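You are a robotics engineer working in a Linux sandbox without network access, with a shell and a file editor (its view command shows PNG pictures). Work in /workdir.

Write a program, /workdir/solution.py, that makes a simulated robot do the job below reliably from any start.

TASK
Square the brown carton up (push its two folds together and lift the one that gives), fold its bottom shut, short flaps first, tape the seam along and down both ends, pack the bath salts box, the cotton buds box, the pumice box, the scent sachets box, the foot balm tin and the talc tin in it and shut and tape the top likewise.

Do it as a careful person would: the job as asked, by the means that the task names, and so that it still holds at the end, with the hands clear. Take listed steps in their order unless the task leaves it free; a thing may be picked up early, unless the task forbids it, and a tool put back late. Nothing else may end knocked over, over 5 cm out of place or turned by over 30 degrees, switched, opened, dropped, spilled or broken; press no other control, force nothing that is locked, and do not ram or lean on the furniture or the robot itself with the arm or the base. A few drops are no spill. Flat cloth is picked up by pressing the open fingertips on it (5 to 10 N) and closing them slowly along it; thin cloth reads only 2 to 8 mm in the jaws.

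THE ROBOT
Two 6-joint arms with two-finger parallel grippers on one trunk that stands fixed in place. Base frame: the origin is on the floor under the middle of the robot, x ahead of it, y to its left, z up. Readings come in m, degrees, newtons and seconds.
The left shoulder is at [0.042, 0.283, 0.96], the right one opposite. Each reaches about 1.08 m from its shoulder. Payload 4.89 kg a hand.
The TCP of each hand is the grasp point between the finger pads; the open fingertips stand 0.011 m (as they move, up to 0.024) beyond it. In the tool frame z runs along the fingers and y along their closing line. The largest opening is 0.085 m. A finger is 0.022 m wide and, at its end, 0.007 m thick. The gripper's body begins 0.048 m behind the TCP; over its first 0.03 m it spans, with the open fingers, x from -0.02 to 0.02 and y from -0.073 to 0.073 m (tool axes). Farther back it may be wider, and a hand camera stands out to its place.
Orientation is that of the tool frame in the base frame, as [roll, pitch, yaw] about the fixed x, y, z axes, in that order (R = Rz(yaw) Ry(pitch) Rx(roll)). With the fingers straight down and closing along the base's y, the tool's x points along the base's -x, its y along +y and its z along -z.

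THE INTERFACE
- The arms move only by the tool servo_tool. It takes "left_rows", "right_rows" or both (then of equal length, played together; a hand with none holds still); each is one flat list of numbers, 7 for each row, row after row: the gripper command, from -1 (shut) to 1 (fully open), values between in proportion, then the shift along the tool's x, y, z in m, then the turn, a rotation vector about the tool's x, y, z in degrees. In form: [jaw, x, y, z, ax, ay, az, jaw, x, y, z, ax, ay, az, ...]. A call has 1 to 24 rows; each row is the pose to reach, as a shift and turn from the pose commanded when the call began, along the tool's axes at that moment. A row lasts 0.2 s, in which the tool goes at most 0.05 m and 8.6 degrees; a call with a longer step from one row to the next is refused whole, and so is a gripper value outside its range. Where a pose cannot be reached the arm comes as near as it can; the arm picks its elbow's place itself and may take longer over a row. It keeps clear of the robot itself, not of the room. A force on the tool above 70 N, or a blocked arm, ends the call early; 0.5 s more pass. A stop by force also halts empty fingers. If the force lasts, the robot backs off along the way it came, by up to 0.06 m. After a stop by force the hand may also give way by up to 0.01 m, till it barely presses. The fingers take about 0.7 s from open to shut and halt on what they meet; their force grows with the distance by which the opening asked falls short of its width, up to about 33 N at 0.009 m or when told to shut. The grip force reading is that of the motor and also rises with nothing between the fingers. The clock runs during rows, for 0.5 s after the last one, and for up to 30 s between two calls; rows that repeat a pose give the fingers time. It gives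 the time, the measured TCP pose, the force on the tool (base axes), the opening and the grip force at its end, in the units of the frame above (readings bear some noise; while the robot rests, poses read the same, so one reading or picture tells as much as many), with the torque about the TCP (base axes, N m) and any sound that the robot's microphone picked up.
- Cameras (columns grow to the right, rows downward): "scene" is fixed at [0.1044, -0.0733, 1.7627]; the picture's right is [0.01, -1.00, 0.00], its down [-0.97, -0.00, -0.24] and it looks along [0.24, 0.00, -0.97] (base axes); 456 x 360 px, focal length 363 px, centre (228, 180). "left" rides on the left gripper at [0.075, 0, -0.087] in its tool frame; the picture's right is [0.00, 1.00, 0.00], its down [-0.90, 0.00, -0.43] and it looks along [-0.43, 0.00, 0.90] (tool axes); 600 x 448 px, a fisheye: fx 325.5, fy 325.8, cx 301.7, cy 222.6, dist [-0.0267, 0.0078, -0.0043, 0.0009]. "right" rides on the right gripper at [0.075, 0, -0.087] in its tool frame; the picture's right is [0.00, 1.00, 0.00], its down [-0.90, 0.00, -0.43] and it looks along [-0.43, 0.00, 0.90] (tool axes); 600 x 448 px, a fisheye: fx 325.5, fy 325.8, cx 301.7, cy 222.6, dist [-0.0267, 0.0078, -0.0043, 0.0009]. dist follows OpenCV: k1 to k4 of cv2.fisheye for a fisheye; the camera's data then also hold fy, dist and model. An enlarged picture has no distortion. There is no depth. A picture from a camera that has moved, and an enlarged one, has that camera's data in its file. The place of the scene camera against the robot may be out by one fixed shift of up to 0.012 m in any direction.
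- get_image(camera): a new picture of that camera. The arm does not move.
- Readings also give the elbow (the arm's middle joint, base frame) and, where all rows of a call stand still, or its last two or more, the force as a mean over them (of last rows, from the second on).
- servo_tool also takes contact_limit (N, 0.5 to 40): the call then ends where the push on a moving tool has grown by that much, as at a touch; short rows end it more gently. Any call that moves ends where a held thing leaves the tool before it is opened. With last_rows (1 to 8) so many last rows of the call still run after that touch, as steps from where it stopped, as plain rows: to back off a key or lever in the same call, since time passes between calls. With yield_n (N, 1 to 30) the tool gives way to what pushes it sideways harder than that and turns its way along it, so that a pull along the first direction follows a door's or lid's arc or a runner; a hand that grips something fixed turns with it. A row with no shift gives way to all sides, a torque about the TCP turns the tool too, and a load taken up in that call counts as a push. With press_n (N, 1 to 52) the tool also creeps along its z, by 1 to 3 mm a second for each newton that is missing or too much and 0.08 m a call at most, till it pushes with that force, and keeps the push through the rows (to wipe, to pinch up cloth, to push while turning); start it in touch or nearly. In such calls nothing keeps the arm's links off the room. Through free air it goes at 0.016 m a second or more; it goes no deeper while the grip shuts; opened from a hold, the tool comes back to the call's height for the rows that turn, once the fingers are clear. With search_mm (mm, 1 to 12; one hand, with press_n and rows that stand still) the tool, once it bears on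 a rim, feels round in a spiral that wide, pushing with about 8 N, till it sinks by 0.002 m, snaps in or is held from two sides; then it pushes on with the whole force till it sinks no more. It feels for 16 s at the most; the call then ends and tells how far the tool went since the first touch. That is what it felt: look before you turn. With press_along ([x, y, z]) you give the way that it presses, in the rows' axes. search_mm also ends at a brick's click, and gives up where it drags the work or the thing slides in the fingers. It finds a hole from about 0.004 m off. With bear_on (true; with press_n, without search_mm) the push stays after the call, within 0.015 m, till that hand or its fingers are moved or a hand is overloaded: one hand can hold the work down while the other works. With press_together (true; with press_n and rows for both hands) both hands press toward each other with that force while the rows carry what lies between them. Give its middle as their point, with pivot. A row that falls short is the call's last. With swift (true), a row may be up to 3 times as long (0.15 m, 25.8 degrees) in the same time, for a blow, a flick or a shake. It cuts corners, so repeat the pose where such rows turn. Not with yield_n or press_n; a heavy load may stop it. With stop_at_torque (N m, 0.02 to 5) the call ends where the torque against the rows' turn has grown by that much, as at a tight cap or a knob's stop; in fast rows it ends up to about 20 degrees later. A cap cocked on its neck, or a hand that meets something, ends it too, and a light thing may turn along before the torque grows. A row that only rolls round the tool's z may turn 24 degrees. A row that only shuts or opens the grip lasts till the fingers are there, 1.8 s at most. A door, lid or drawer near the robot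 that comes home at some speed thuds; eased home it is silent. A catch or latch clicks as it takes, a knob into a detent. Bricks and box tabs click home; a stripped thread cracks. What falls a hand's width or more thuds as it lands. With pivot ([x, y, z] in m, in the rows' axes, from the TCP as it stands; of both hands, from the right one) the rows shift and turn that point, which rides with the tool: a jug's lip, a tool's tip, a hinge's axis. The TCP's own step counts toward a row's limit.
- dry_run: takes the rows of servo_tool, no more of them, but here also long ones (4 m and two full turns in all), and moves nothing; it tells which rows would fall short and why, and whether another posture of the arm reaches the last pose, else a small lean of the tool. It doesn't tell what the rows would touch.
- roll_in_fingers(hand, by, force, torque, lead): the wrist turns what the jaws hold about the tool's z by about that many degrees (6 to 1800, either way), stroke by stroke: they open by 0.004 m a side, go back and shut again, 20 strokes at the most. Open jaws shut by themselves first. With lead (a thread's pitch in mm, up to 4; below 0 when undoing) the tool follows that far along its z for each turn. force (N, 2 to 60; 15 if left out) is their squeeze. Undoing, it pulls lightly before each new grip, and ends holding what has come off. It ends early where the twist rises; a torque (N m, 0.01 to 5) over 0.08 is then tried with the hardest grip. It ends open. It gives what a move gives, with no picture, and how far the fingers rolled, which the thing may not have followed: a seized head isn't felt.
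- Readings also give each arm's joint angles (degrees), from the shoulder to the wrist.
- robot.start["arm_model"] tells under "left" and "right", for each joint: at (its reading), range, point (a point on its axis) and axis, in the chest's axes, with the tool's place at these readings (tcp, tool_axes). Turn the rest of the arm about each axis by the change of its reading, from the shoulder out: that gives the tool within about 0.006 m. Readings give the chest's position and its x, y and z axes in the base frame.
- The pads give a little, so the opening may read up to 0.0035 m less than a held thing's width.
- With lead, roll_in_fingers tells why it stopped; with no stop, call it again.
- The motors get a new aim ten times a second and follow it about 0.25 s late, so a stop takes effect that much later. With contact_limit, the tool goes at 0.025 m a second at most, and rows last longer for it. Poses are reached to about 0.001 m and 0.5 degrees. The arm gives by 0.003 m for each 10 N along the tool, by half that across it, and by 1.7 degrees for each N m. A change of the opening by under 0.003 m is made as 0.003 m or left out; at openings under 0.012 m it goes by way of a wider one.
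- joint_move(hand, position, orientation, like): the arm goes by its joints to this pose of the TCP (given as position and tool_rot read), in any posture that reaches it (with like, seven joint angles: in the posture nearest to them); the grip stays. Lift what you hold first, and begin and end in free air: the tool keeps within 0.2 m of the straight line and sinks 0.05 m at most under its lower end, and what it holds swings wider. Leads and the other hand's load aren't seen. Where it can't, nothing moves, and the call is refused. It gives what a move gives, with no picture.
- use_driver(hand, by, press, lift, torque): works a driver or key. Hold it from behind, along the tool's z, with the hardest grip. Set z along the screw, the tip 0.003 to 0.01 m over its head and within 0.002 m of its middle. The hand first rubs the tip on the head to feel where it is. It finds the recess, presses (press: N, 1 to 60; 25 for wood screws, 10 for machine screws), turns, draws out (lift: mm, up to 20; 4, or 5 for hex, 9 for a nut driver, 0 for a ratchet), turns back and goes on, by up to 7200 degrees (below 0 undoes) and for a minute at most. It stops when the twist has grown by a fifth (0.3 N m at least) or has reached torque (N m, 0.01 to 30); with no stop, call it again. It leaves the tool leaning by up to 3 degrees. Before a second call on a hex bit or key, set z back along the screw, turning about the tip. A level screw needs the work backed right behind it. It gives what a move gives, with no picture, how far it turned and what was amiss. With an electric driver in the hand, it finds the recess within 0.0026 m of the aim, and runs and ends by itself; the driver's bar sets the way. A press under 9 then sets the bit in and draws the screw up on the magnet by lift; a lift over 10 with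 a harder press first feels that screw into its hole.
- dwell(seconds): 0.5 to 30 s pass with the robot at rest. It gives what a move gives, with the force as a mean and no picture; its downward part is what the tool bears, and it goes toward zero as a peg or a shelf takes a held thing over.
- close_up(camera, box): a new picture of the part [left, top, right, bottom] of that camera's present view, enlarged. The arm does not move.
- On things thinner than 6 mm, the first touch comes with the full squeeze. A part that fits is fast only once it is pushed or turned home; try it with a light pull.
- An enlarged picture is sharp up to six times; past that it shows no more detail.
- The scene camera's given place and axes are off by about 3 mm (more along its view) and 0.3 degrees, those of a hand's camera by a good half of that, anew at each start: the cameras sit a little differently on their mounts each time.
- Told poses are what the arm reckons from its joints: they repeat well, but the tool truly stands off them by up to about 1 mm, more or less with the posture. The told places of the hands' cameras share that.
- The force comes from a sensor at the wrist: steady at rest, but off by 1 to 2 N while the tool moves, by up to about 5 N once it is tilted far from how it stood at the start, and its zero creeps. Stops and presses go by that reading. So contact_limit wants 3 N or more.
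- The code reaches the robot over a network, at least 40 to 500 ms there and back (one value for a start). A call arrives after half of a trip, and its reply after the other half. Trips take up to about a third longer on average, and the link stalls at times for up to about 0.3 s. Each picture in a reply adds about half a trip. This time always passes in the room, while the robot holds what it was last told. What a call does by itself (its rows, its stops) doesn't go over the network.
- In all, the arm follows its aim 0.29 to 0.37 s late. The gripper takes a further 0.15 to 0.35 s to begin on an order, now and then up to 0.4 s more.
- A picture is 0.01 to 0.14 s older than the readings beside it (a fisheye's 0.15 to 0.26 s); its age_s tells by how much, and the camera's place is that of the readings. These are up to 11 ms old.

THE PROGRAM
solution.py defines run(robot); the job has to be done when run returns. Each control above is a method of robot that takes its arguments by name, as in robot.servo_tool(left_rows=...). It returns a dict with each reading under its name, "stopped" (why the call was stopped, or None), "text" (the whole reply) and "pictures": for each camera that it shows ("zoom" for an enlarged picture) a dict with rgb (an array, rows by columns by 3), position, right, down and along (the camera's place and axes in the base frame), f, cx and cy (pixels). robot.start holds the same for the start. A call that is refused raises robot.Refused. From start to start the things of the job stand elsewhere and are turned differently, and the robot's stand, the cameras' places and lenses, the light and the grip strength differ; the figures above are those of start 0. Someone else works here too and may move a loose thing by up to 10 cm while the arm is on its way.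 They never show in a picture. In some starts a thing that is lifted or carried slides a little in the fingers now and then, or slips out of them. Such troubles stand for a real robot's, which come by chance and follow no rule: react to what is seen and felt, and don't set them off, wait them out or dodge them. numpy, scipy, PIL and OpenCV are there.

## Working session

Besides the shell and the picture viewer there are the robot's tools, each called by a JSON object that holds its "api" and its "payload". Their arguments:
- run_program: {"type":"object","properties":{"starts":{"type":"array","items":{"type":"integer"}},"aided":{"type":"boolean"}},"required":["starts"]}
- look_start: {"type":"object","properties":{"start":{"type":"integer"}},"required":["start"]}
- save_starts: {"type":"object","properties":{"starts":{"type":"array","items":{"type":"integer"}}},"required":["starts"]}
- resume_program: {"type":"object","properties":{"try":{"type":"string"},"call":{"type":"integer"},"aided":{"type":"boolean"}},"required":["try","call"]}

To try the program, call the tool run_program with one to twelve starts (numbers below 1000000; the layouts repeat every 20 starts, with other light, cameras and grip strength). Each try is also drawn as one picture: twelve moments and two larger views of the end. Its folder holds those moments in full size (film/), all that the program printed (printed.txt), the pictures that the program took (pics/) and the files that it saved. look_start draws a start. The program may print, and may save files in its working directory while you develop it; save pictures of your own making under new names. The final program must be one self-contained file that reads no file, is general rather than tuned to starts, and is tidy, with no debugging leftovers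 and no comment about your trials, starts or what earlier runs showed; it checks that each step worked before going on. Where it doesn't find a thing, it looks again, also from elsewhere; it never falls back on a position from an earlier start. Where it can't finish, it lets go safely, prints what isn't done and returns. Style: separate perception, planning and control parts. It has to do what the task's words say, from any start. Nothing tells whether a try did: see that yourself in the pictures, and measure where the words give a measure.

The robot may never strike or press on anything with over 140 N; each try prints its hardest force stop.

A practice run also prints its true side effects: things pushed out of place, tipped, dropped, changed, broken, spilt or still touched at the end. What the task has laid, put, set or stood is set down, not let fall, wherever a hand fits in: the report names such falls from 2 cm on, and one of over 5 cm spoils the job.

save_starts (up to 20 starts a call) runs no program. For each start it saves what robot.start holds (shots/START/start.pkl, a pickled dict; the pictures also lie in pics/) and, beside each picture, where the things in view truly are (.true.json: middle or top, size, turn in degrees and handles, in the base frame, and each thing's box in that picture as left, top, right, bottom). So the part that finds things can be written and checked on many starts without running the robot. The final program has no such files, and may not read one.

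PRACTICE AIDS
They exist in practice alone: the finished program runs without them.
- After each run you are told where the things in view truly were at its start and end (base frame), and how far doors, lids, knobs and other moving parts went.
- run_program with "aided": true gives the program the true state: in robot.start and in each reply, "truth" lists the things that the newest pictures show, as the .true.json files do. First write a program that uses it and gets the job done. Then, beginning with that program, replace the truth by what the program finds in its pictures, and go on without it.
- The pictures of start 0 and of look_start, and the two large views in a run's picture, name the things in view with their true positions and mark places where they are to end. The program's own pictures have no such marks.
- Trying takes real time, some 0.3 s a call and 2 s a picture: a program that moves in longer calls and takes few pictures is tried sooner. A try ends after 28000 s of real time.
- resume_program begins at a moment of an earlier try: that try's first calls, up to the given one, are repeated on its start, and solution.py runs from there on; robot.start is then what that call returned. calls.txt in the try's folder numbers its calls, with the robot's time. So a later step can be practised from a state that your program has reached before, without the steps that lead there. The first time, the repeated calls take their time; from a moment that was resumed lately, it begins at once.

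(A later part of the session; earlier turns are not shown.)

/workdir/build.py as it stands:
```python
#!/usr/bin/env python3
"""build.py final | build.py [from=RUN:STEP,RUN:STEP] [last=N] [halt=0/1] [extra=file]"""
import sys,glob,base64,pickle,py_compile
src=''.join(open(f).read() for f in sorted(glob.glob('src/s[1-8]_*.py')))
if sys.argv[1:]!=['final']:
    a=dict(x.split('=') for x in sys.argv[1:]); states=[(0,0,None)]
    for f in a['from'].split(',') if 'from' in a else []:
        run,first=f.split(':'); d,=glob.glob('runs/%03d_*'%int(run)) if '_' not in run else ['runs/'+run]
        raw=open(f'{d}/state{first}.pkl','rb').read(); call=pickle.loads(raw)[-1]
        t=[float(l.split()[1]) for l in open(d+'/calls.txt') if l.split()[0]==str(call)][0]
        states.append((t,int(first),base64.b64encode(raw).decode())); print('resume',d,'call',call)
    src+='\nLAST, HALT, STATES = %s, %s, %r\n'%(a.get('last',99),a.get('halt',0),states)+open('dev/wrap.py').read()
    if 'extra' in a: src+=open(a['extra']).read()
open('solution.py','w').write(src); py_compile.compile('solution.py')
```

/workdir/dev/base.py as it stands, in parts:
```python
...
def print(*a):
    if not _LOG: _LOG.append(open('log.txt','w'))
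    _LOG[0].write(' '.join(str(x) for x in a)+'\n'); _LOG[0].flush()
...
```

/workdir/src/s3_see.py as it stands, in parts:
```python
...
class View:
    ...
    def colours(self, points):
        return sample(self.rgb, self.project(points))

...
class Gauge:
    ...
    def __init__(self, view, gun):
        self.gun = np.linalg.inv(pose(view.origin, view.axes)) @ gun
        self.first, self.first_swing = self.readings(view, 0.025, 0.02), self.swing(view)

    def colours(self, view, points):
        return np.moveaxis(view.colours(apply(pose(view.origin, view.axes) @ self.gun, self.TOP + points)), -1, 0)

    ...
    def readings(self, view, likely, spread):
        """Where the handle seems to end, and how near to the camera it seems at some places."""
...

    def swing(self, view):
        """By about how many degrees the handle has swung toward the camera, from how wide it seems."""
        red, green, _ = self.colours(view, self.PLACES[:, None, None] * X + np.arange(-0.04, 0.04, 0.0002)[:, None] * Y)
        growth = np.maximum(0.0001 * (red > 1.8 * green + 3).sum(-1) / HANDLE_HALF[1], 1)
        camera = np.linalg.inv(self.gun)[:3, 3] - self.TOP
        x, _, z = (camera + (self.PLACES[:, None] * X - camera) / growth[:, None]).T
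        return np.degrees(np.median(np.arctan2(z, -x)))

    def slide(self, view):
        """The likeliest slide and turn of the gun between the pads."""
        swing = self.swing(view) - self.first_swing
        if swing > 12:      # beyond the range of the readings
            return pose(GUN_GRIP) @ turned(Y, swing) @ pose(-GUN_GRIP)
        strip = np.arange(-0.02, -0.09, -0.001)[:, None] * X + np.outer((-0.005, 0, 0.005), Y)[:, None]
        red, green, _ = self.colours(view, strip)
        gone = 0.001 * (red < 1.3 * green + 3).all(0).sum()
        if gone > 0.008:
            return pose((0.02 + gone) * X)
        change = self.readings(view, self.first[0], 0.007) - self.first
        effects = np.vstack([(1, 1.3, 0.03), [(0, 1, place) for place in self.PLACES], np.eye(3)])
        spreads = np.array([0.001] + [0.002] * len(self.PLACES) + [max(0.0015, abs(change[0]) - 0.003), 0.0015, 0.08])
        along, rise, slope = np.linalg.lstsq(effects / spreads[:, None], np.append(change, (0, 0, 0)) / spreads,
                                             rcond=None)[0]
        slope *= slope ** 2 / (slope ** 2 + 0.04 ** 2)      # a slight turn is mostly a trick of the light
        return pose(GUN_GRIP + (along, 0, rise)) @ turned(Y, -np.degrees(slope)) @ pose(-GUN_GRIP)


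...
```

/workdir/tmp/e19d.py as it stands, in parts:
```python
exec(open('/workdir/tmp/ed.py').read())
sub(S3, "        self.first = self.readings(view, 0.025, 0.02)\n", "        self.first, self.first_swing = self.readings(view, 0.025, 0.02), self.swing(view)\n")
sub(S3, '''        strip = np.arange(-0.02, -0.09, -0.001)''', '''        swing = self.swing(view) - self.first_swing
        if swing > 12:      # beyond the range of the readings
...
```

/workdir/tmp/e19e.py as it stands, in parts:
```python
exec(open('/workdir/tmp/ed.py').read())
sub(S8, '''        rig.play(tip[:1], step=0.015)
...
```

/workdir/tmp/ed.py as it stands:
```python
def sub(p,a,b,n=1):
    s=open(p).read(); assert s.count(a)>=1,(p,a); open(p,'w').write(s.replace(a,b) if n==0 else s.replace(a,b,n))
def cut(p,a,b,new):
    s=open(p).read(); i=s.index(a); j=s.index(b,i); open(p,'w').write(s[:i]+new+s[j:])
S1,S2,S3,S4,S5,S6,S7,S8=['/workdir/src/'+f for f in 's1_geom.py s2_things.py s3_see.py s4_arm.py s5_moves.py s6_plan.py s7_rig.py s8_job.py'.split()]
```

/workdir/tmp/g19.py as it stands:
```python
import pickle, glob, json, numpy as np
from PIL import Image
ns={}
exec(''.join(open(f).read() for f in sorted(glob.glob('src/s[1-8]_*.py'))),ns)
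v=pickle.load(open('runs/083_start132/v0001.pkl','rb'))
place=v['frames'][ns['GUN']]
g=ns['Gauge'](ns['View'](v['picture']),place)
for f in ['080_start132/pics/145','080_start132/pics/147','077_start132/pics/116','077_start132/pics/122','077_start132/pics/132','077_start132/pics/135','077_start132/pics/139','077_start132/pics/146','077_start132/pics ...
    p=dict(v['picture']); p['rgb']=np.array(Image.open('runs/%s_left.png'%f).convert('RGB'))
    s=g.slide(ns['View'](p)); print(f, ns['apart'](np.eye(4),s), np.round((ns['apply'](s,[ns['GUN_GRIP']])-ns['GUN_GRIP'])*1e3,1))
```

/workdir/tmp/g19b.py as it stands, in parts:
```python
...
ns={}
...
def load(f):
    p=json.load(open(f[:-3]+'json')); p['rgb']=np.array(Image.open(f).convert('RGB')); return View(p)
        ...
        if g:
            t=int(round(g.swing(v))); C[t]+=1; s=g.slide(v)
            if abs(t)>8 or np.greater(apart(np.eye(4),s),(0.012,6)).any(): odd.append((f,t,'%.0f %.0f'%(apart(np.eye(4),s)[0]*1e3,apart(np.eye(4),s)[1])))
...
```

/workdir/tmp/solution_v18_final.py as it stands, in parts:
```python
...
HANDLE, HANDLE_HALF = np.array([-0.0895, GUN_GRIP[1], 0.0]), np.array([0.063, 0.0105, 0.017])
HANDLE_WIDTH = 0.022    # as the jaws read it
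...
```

{"api": "resume_program", "payload": {"try": "077_start132", "call": 113, "aided": true}}

```text
start 132: the program ran to its end; ended at 554 s after 101 calls; force stops 0; side effects: none; picture: runs/086_start132/film.png
truly, at the start (base frame, m): brown carton middle [0.395, 0.26, 0.75], turned -90.0 degrees; bath salts box middle [0.492, -0.158, 0.766], turned 6.0 degrees; brown carton inside top [0.35, 0.26, 0.826], turned -90.0 degrees; cotton buds box middle [0.542, -0.045, 0.764], turned 117.0 degrees; pumice box middle [0.41, -0.175, 0.762], turned -90.0 degrees; scent sachets box middle [0.431, -0.065, 0.763], turned -176.0 degrees; foot balm tin middle [0.26, -0.204, 0.763], turned -101.0 degrees; talc tin middle [0.266, -0.063, 0.767], turned 35.0 degrees; brown carton left top flap middle [0.48, 0.295, 0.756], turned to 0.0 degrees (shut 90.0, open 0.0); carton leaflet middle [0.736, 0.058, 0.873], turned -88.0 degrees; red tape gun middle [0.407, 0.522, 0.777], turned -2.0 degrees; brown carton front top flap middle [0.484, 0.26, 0.75], turned to 0.0 degrees (shut 90.0, open 0.0); brown carton right top flap middle [0.48, 0.075, 0.752], turned to -0.0 degrees (shut 90.0, open 0.0); brown carton back top flap middle [0.484, 0.11, 0.759], turned to 0.0 degrees (shut 90.0, open 0.0); brown carton right wall middle [0.395, 0.075, 0.752], turned to 2.0 degrees (shut 90.0, open 0.0); brown carton left wall middle [0.395, 0.295, 0.756], turned to 2.0 degrees (shut 90.0, open 0.0)
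truly, at the end (base frame, m): brown carton middle [0.372, 0.155, 0.874], turned -120.0 degrees; bath salts box middle [0.492, -0.158, 0.766], turned 6.0 degrees; brown carton inside top [0.438, 0.117, 0.919], turned -120.0 degrees; cotton buds box middle [0.542, -0.045, 0.764], turned 117.0 degrees; pumice box middle [0.41, -0.175, 0.762], turned -90.0 degrees; scent sachets box middle [0.431, -0.065, 0.763], turned -176.0 degrees; foot balm tin middle [0.26, -0.204, 0.763], turned -101.0 degrees; talc tin middle [0.266, -0.063, 0.767], turned 35.0 degrees; red tape gun middle [0.42, 0.524, 0.777], turned -2.0 degrees
truly, parts that move: brown carton left top flap turns from 90 (shut) to 0 (open) degrees: 0 at the start, 0 to 0 on the way, 0 at the end; brown carton front top flap turns from 90 (shut) to 0 (open) degrees: 0 at the start, -0.1 to 1.2 on the way, -0.1 at the end; brown carton right top flap turns from 90 (shut) to 0 (open) degrees: -0 at the start, -0 to -0 on the way, -0 at the end; brown carton back top flap turns from 90 (shut) to 0 (open) degrees: 0 at the start, -0.2 to 1.1 on the way, 1.1 at the end; brown carton right wall turns from 90 (shut) to 0 (open) degrees: 2 at the start, 2 to 89.9 on the way, 89.9 at the end; brown carton left wall turns from 90 (shut) to 0 (open) degrees: 2 at the start, 2 to 89.9 on the way, 89.9 at the end; brown carton left bottom flap turns from 90 (shut) to 0 (open) degrees: 86.9 at the start, 86.9 to 90 on the way, 90 at the end; brown carton front bottom flap turns from 90 (shut) to 0 (open) degrees: 49.9 at the start, 49.9 to 90.3 on the way, 90.2 at the end
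```

```bash
cd /workdir && grep -v "find_carton\|near sup\|search sup\|ROLLER\|lay_strip/" runs/086_start132/log.txt | head -50 | cut -c1-190
```

```text
0 0 place [407.7 522.7 776.9] 0.9999984769132877
2 311   MSG left hand out of reach, approached as far as the arm can: row 5 (row 5: the arm would meet the robot's body; short by 0.0 m and 6.0 degrees)
2 311 step l z777 e0.0 F[ 1.1  0.9 -0.1] T[-2.   4.2 -0.2] o22.1 g32
2 311 SETBACK <run_path>.OutOfReach: out of reach ['step', 'play', 'play']
3 314 get_clear/get_clear/back_off l z857 e1.3 F[ 0.8  0.5 -3.2] T[-2.6  2.  -0.7] o22.1 g32
4 314 gauge du -4.5 dw -8.3 true du -1.1 dw -111.5
6 322 empty_hands/put_gun_down l z821 e1.6 F[ 0.8 -0.2 -0.1] T[-0.8 -0.7 -1.3] o22.1 g31
7 324 empty_hands/put_gun_down l z784 e1.7 F[-0.1  1.2 -1.7] T[-3.3 -0.5 -0.2] o22.1 g32
8 326   MSG stopped in row 5 (left hand): the force on the tool changed by as much as was asked; the commanded pose now lies on the row's line, as far along as the tool got
8 326 empty_hands/put_gun_down/put_down l z779 e0.0 F[ 0.9  0.9 -2.4] T[-0.9  1.5  0.1] o22.1 g32
9 328 empty_hands/put_gun_down/put_down/let_go/grip l z780 e0.2 F[0.9 0.7 0.6] T[-1.1  1.5 -0.1] o54.7 g0
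10 330 empty_hands/put_gun_down/put_down l z850 e0.5 F[ 0.5  0.7 -0.9] T[-1.1  0.8 -0.2] o54.7 g0
27 367 step/tape/take_gun l z807 e0.5 F[0.9 0.9 0. ] T[-1.5  1.3  0.1] o55.2 g0
28 369 step/tape/take_gun l z777 e0.4 F[0.9 0.9 0.3] T[-1.4  1.3  0.1] o55.2 g0
29 371 step/tape/take_gun/grip l z777 e0.4 F[ 1.5  1.  -0.1] T[-3.3  0.1  0.1] o22.1 g32
30 371 gauge du -0.0 dw -0.0 true du -0.9 dw 0.4
31 376 step/tape/take_gun l z832 e0.3 F[ 0.7  0.6 -5.5] T[-2.9  3.7 -0.5] o22.1 g32
32 377 step/tape/take_gun l z902 e0.3 F[ 0.6  0.7 -5.7] T[-3.2  3.8 -0.4] o22.1 g32
33 377 gauge du -0.1 dw 1.2 true du -1.2 dw -4.4
36 395   route ok crossing ['left'] [ 0.1 -0.1  0.3  0.6 -0.1 -0.2  0.1  0.1  0.2 -0.1  0.2 -0. ]
37 395 gauge du -0.5 dw -0.2 true du -1.6 dw -4.2
81 508   MSG heard: snap
83 511 gauge du 0.7 dw -1.5 true du 1.6 dw -12.4
86 524   route ok crossing ['left'] [ 0.  -0.  -0.1 -0.   0.1  0.3 -0.1  0.2  0.1  0.1  0.  -0.4]
87 527 step/tape/empty_hands/put_gun_down l z817 e1.0 F[ 0.8  0.  -1.7] T[-0.9  2.1 -1.1] o22.1 g31
88 530 step/tape/empty_hands/put_gun_down l z779 e1.1 F[ 0.5 -0.2 -1.5] T[-2.2 -0.5 -0.8] o22.1 g32
89 531   MSG stopped in row 4 (left hand): the force on the tool changed by as much as was asked; the commanded pose now lies on the row's line, as far along as the tool got
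89 531 step/tape/empty_hands/put_gun_down/put_down l z777 e0.0 F[ 0.3 -0.4 -1.8] T[-0.1  1.3  0.2] o22.1 g32
90 534 empty_hands/put_gun_down/put_down/let_go/grip l z777 e0.2 F[0.8 0.  0.1] T[0.  1.3 0.1] o55.7 g0
91 535 step/tape/empty_hands/put_gun_down/put_down l z846 e0.6 F[ 0.8  0.2 -0.4] T[-0.3  1.3 -0.1] o55.7 g0
97 544 tape_seen [1.0, 1.0, 1.0] (0.0s)
97 544 result None
101 553 result None
```

```bash
cd /workdir && python3 - <<'EOF'
import pickle,numpy as np
from PIL import Image
a=[pickle.load(open(f,'rb'))['picture']['rgb'] for f in ('runs/085_start132/v0004.pkl','runs/086_start132/v0004.pkl','runs/086_start132/v0083.pkl')]
Image.fromarray(np.hstack(a).astype('uint8')).save('tmp/m.png')
for r in (20,60,100,140,200,260): print(r, np.array(a[1])[r,200:460:30].tolist())
EOF
```

```text
20 [[17, 0, 2], [12, 1, 0], [3, 3, 3], [8, 0, 0], [11, 3, 3], [7, 1, 2], [5, 1, 0], [4, 0, 0], [5, 0, 2]]
60 [[10, 3, 2], [14, 2, 1], [3, 0, 0], [9, 0, 0], [11, 1, 2], [9, 0, 0], [2, 0, 0], [11, 2, 3], [4, 0, 1]]
100 [[3, 0, 0], [15, 0, 0], [6, 3, 3], [13, 2, 2], [15, 0, 0], [10, 1, 2], [4, 0, 1], [11, 0, 0], [7, 2, 3]]
140 [[8, 1, 1], [16, 0, 0], [6, 0, 0], [21, 3, 1], [23, 2, 2], [17, 0, 1], [10, 1, 1], [12, 1, 2], [10, 3, 2]]
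200 [[138, 139, 138], [81, 19, 10], [25, 0, 0], [26, 0, 1], [30, 0, 0], [13, 1, 0], [17, 3, 4], [13, 0, 0], [95, 28, 22]]
260 [[131, 133, 128], [133, 131, 128], [100, 13, 7], [98, 14, 8], [97, 13, 9], [94, 11, 7], [96, 10, 6], [103, 25, 16], [74, 68, 65]]
```

View /workdir/tmp/m.png

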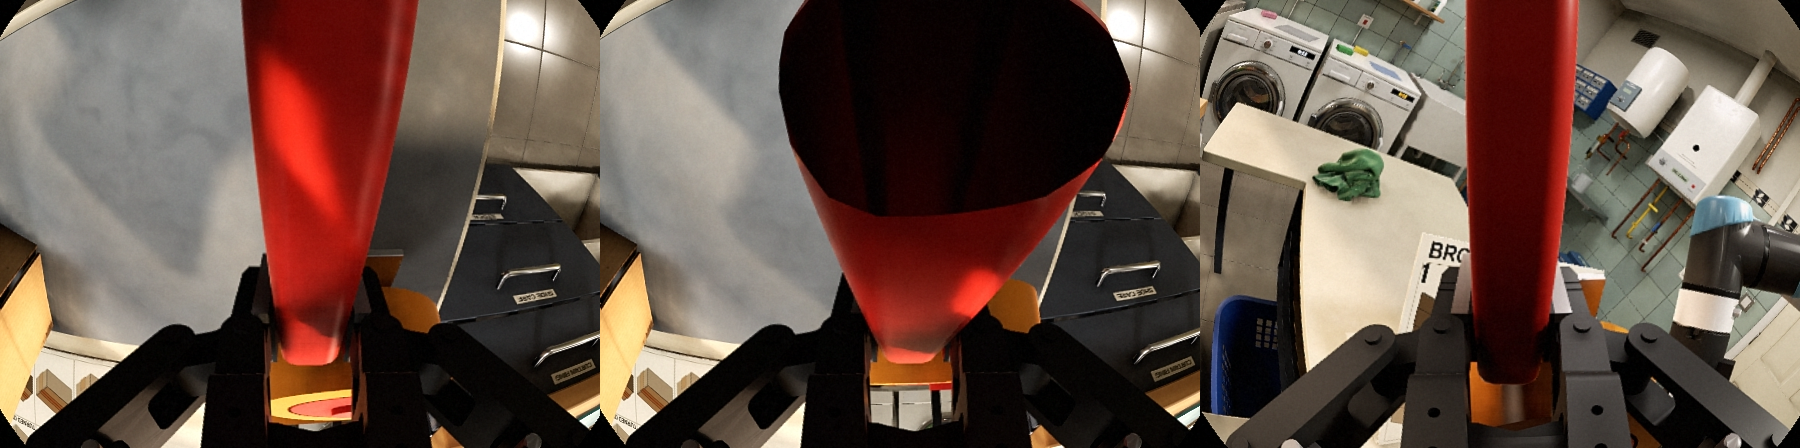

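```bash
cd /workdir && cat > tmp/e19f.py <<'EOF'
exec(open('/workdir/tmp/ed.py').read())
cut(S3, '''    def swing(self''', '''    def slide(self''', '''    def swing(self, view):
        """By about how many degrees the handle has swung toward the camera, from how wide it seems."""
        places = np.outer((-0.025, -0.035, -0.045), X)
        red, green, _ = self.colours(view, places[:, None] + np.outer(np.arange(-0.04, 0.04, 0.0002), Y))
        growth = np.maximum(0.0001 * (red > 1.8 * green + 3).sum(-1, keepdims=True) / HANDLE_HALF[1], 1)
        camera = np.linalg.inv(self.gun)[:3, 3] - self.TOP
        along, _, rise = (camera + (places - camera) / growth).T
        return np.degrees(np.median(np.arctan2(rise, -along)))

''')
EOF
python3 tmp/e19f.py; rm tmp/gpics.json; python3 - <<'EOF'
import glob,json,numpy as np
from PIL import Image
fs=[]
for f in sorted(glob.glob('runs/*/pics/*_left.png')):
    a=np.array(Image.open(f).convert('RGB')).astype(float)
    b=a[240:330,300:335]
    if (b[...,0]>1.6*b[...,1]+3).mean()>0.4: fs.append(f)
json.dump(fs,open('tmp/gpics.json','w'))
EOF
sed -i 's/g.swing(v)))/g.swing(v)-g.first_swing))/' tmp/g19b.py; python3 tmp/g19b.py
```

```text
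Counter({0: 96, 14: 2, 8: 1}) [(-10, 1), (-9, 6), (-8, 13), (-7, 3), (-6, 2), (-5, 25), (-4, 41), (-3, 35), (-2, 38), (-1, 20), (0, 145), (1, 4), (2, 2), (3, 5), (4, 1), (5, 2), (6, 2), (7, 2), (8, 3), (9, 1), (10, 3), (11, 2), (12, 1), (14, 1), (17, 1), (18, 2), (19, 1), (20, 1), (21, 2), (23, 1), (24, 2)]
[('runs/070_start98/pics/548_left.png', 0, '36 0'), ('runs/071_start110/pics/393_left.png', 11, '1 1'), ('runs/071_start110/pics/395_left.png', 10, '1 1'), ('runs/071_start110/pics/485_left.png', 14, '10 14'), ('runs/071_start110/pics/487_left.png', 12, '9 12'), ('runs/071_start114/pics/169_left.png', -2, '73 0'), ('runs/071_start114/pics/386_left.png', 11, '2 2'), ('runs/071_start114/pics/388_left.png', 10, '2 2'), ('runs/074_start122/pics/394_left.png', 21, '15 21'), ('runs/074_start122/pics/396_left.png', 21, '15 21'), ('runs/074_start130/pics/404_left.png', 20, '15 20'), ('runs/074_start130/pics/406_left.png', 10, '1 1'), ('runs/077_start132/pics/146_left.png', 23, '17 23'), ('runs/077_start132/pics/147_left.png', 24, '18 24'), ('runs/077_start132/pics/283_left.png', 19, '14 19'), ('runs/077_start133/pics/472_left.png', -9, '32 0'), ('runs/077_start134/pics/395_left.png', 18, '13 18'), ('runs/077_start134/pics/397_left.png', 18, '13 18'), ('runs/077_start136/pics/397_left.png', -9, '1 0'), ('runs/077_start136/pics/399_left.png', -9, '1 0'), ('runs/080_start132/pics/147_left.png', 24, '18 24'), ('runs/082_start132/pics/189_left.png', -9, '3 1'), ('runs/082_start132/pics/191_left.png', -9, '3 1'), ('runs/083_start132/pics/151_left.png', -9, '2 0'), ('runs/083_start132/pics/153_left.png', -10, '2 0'), ('runs/085_start132/pics/185_left.png', 9, '0 0'), ('runs/086_start132/pics/179_left.png', 17, '12 17')]
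```

```bash
cd /workdir && cat > tmp/e19f.py <<'EOF'
exec(open('/workdir/tmp/ed.py').read())
cut(S3, '''    def swing(self''', '''    def slide(self''', '''    def swing(self, view):
        """By about how many degrees the handle has swung toward the camera, from how wide it seems."""
        places = np.outer(self.PLACES, X)
        red, green, _ = self.colours(view, places[:, None] + np.outer(np.arange(-0.04, 0.04, 0.0002), Y))
        unlit = np.isnan(red) & (np.isnan(red).mean() > 0.4)       # as it is right before the camera
        widths = 0.0002 * ((red > 1.8 * green + 3) | unlit).sum(-1, keepdims=True)
        camera = np.linalg.inv(self.gun)[:3, 3] - self.TOP
        along, _, rise = (camera + (places - camera) / np.maximum(widths / HANDLE_WIDTH, 1)).T
        return np.degrees(np.median(np.arctan2(rise, -along)))

''')
sub(S3, "        self.first, self.first_swing = self.readings(view, 0.025, 0.02), self.swing(view)\n", "        self.first = self.readings(view, 0.025, 0.02)\n")
sub(S3, '''        swing = self.swing(view) - self.first_swing
        if swing > 12:''', '''        swing = self.swing(view)
        if swing > 15:''')
EOF
python3 tmp/e19f.py; grep -n "HANDLE_WIDTH =" src/*.py; sed -i 's/g.swing(v)-g.first_swing/g.swing(v)/' tmp/g19b.py; python3 tmp/g19b.py; cat >> tmp/g19.py <<'EOF'
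for f in ('runs/085_start132/v0004.pkl','runs/086_start132/v0004.pkl'): print(g.swing(ns['View'](pickle.load(open(f,'rb'))['picture'])))
EOF
python3 tmp/g19.py | tail -2
```

```text
src/s2_things.py:30:HANDLE_WIDTH = 0.022    # as the jaws read it
Counter({0: 96, 14: 2, 8: 1}) [(0, 292), (1, 49), (2, 9), (3, 7), (4, 3), (5, 4), (6, 1), (30, 1), (31, 2)]
[('runs/070_start98/pics/548_left.png', 0, '36 0'), ('runs/071_start114/pics/169_left.png', 0, '73 0'), ('runs/077_start132/pics/146_left.png', 31, '22 31'), ('runs/077_start132/pics/147_left.png', 31, '22 31'), ('runs/077_start133/pics/472_left.png', 0, '32 0'), ('runs/080_start132/pics/147_left.png', 30, '22 30')]
20.347671740005964
34.244052623677256
```

```bash
cd /workdir && sed -i 's/if swing > 15:/if swing > 12:/' src/s3_see.py && ./build.py final && diff solution.py tmp/solution_v18_final.py; awk 'length>120' solution.py | wc -l; rm -rf tmp/src_v19; cp -r src tmp/src_v19; cp solution.py tmp/solution_v19_final.py; df -h /workdir | tail -1
```

```text
566,575d565
<     def swing(self, view):
<         """By about how many degrees the handle has swung toward the camera, from how wide it seems."""
<         places = np.outer(self.PLACES, X)
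<         red, green, _ = self.colours(view, places[:, None] + np.outer(np.arange(-0.04, 0.04, 0.0002), Y))
<         unlit = np.isnan(red) & (np.isnan(red).mean() > 0.4)       # as it is right before the camera
<         widths = 0.0002 * ((red > 1.8 * green + 3) | unlit).sum(-1, keepdims=True)
<         camera = np.linalg.inv(self.gun)[:3, 3] - self.TOP
<         along, _, rise = (camera + (places - camera) / np.maximum(widths / HANDLE_WIDTH, 1)).T
<         return np.degrees(np.median(np.arctan2(rise, -along)))
< 
578,580d567
<         swing = self.swing(view)
<         if swing > 12:      # beyond the range of the readings
<             return pose(GUN_GRIP) @ turned(Y, swing) @ pose(-GUN_GRIP)
2345,2354c2332,2333
<         """The gun's frame in the hand, with any slide since it was taken; routes allow for it from now on."""
<         in_hand = self.gun_grip @ self.gauge.slide(View(self.rig.picture("left")))
<         self.rig.loads["left"] = carried(in_hand, GUN_BALLS)
<         return in_hand
< 
<     def gun_well_held(self):
<         in_hand = self.gun_as_held()
<         if np.greater(apart(self.gun_grip, in_hand), (0.02, 9)).any():
<             raise Setback("the gun has slid too far in the fingers")
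<         return in_hand
---
>         """The gun's frame in the hand, with any slide since it was taken."""
>         return self.gun_grip @ self.gauge.slide(View(self.rig.picture("left")))
2365,2366c2344,2345
<         rig.play(tip[:len(tip) // 2], step=0.015)
<         rig.play(tip[len(tip) // 2:], touch=25)
---
>         rig.play(tip[:1], step=0.015)
>         rig.play(tip)
2380d2358
<         self.gun_well_held()
2382c2360,2362
<         roller = Roller(rig, frame @ pose(ASIDE[self.misses % len(ASIDE)] * Y), self.gun_well_held())
---
>         roller = Roller(rig, frame @ pose(ASIDE[self.misses % len(ASIDE)] * Y), self.gun_as_held())
>         if np.greater(apart(self.gun_grip, roller.in_hand), (0.02, 9)).any():
>             raise Setback("the gun has slid too far in the fingers")
0
/dev/vda        252G   13G   69G  16% /
```

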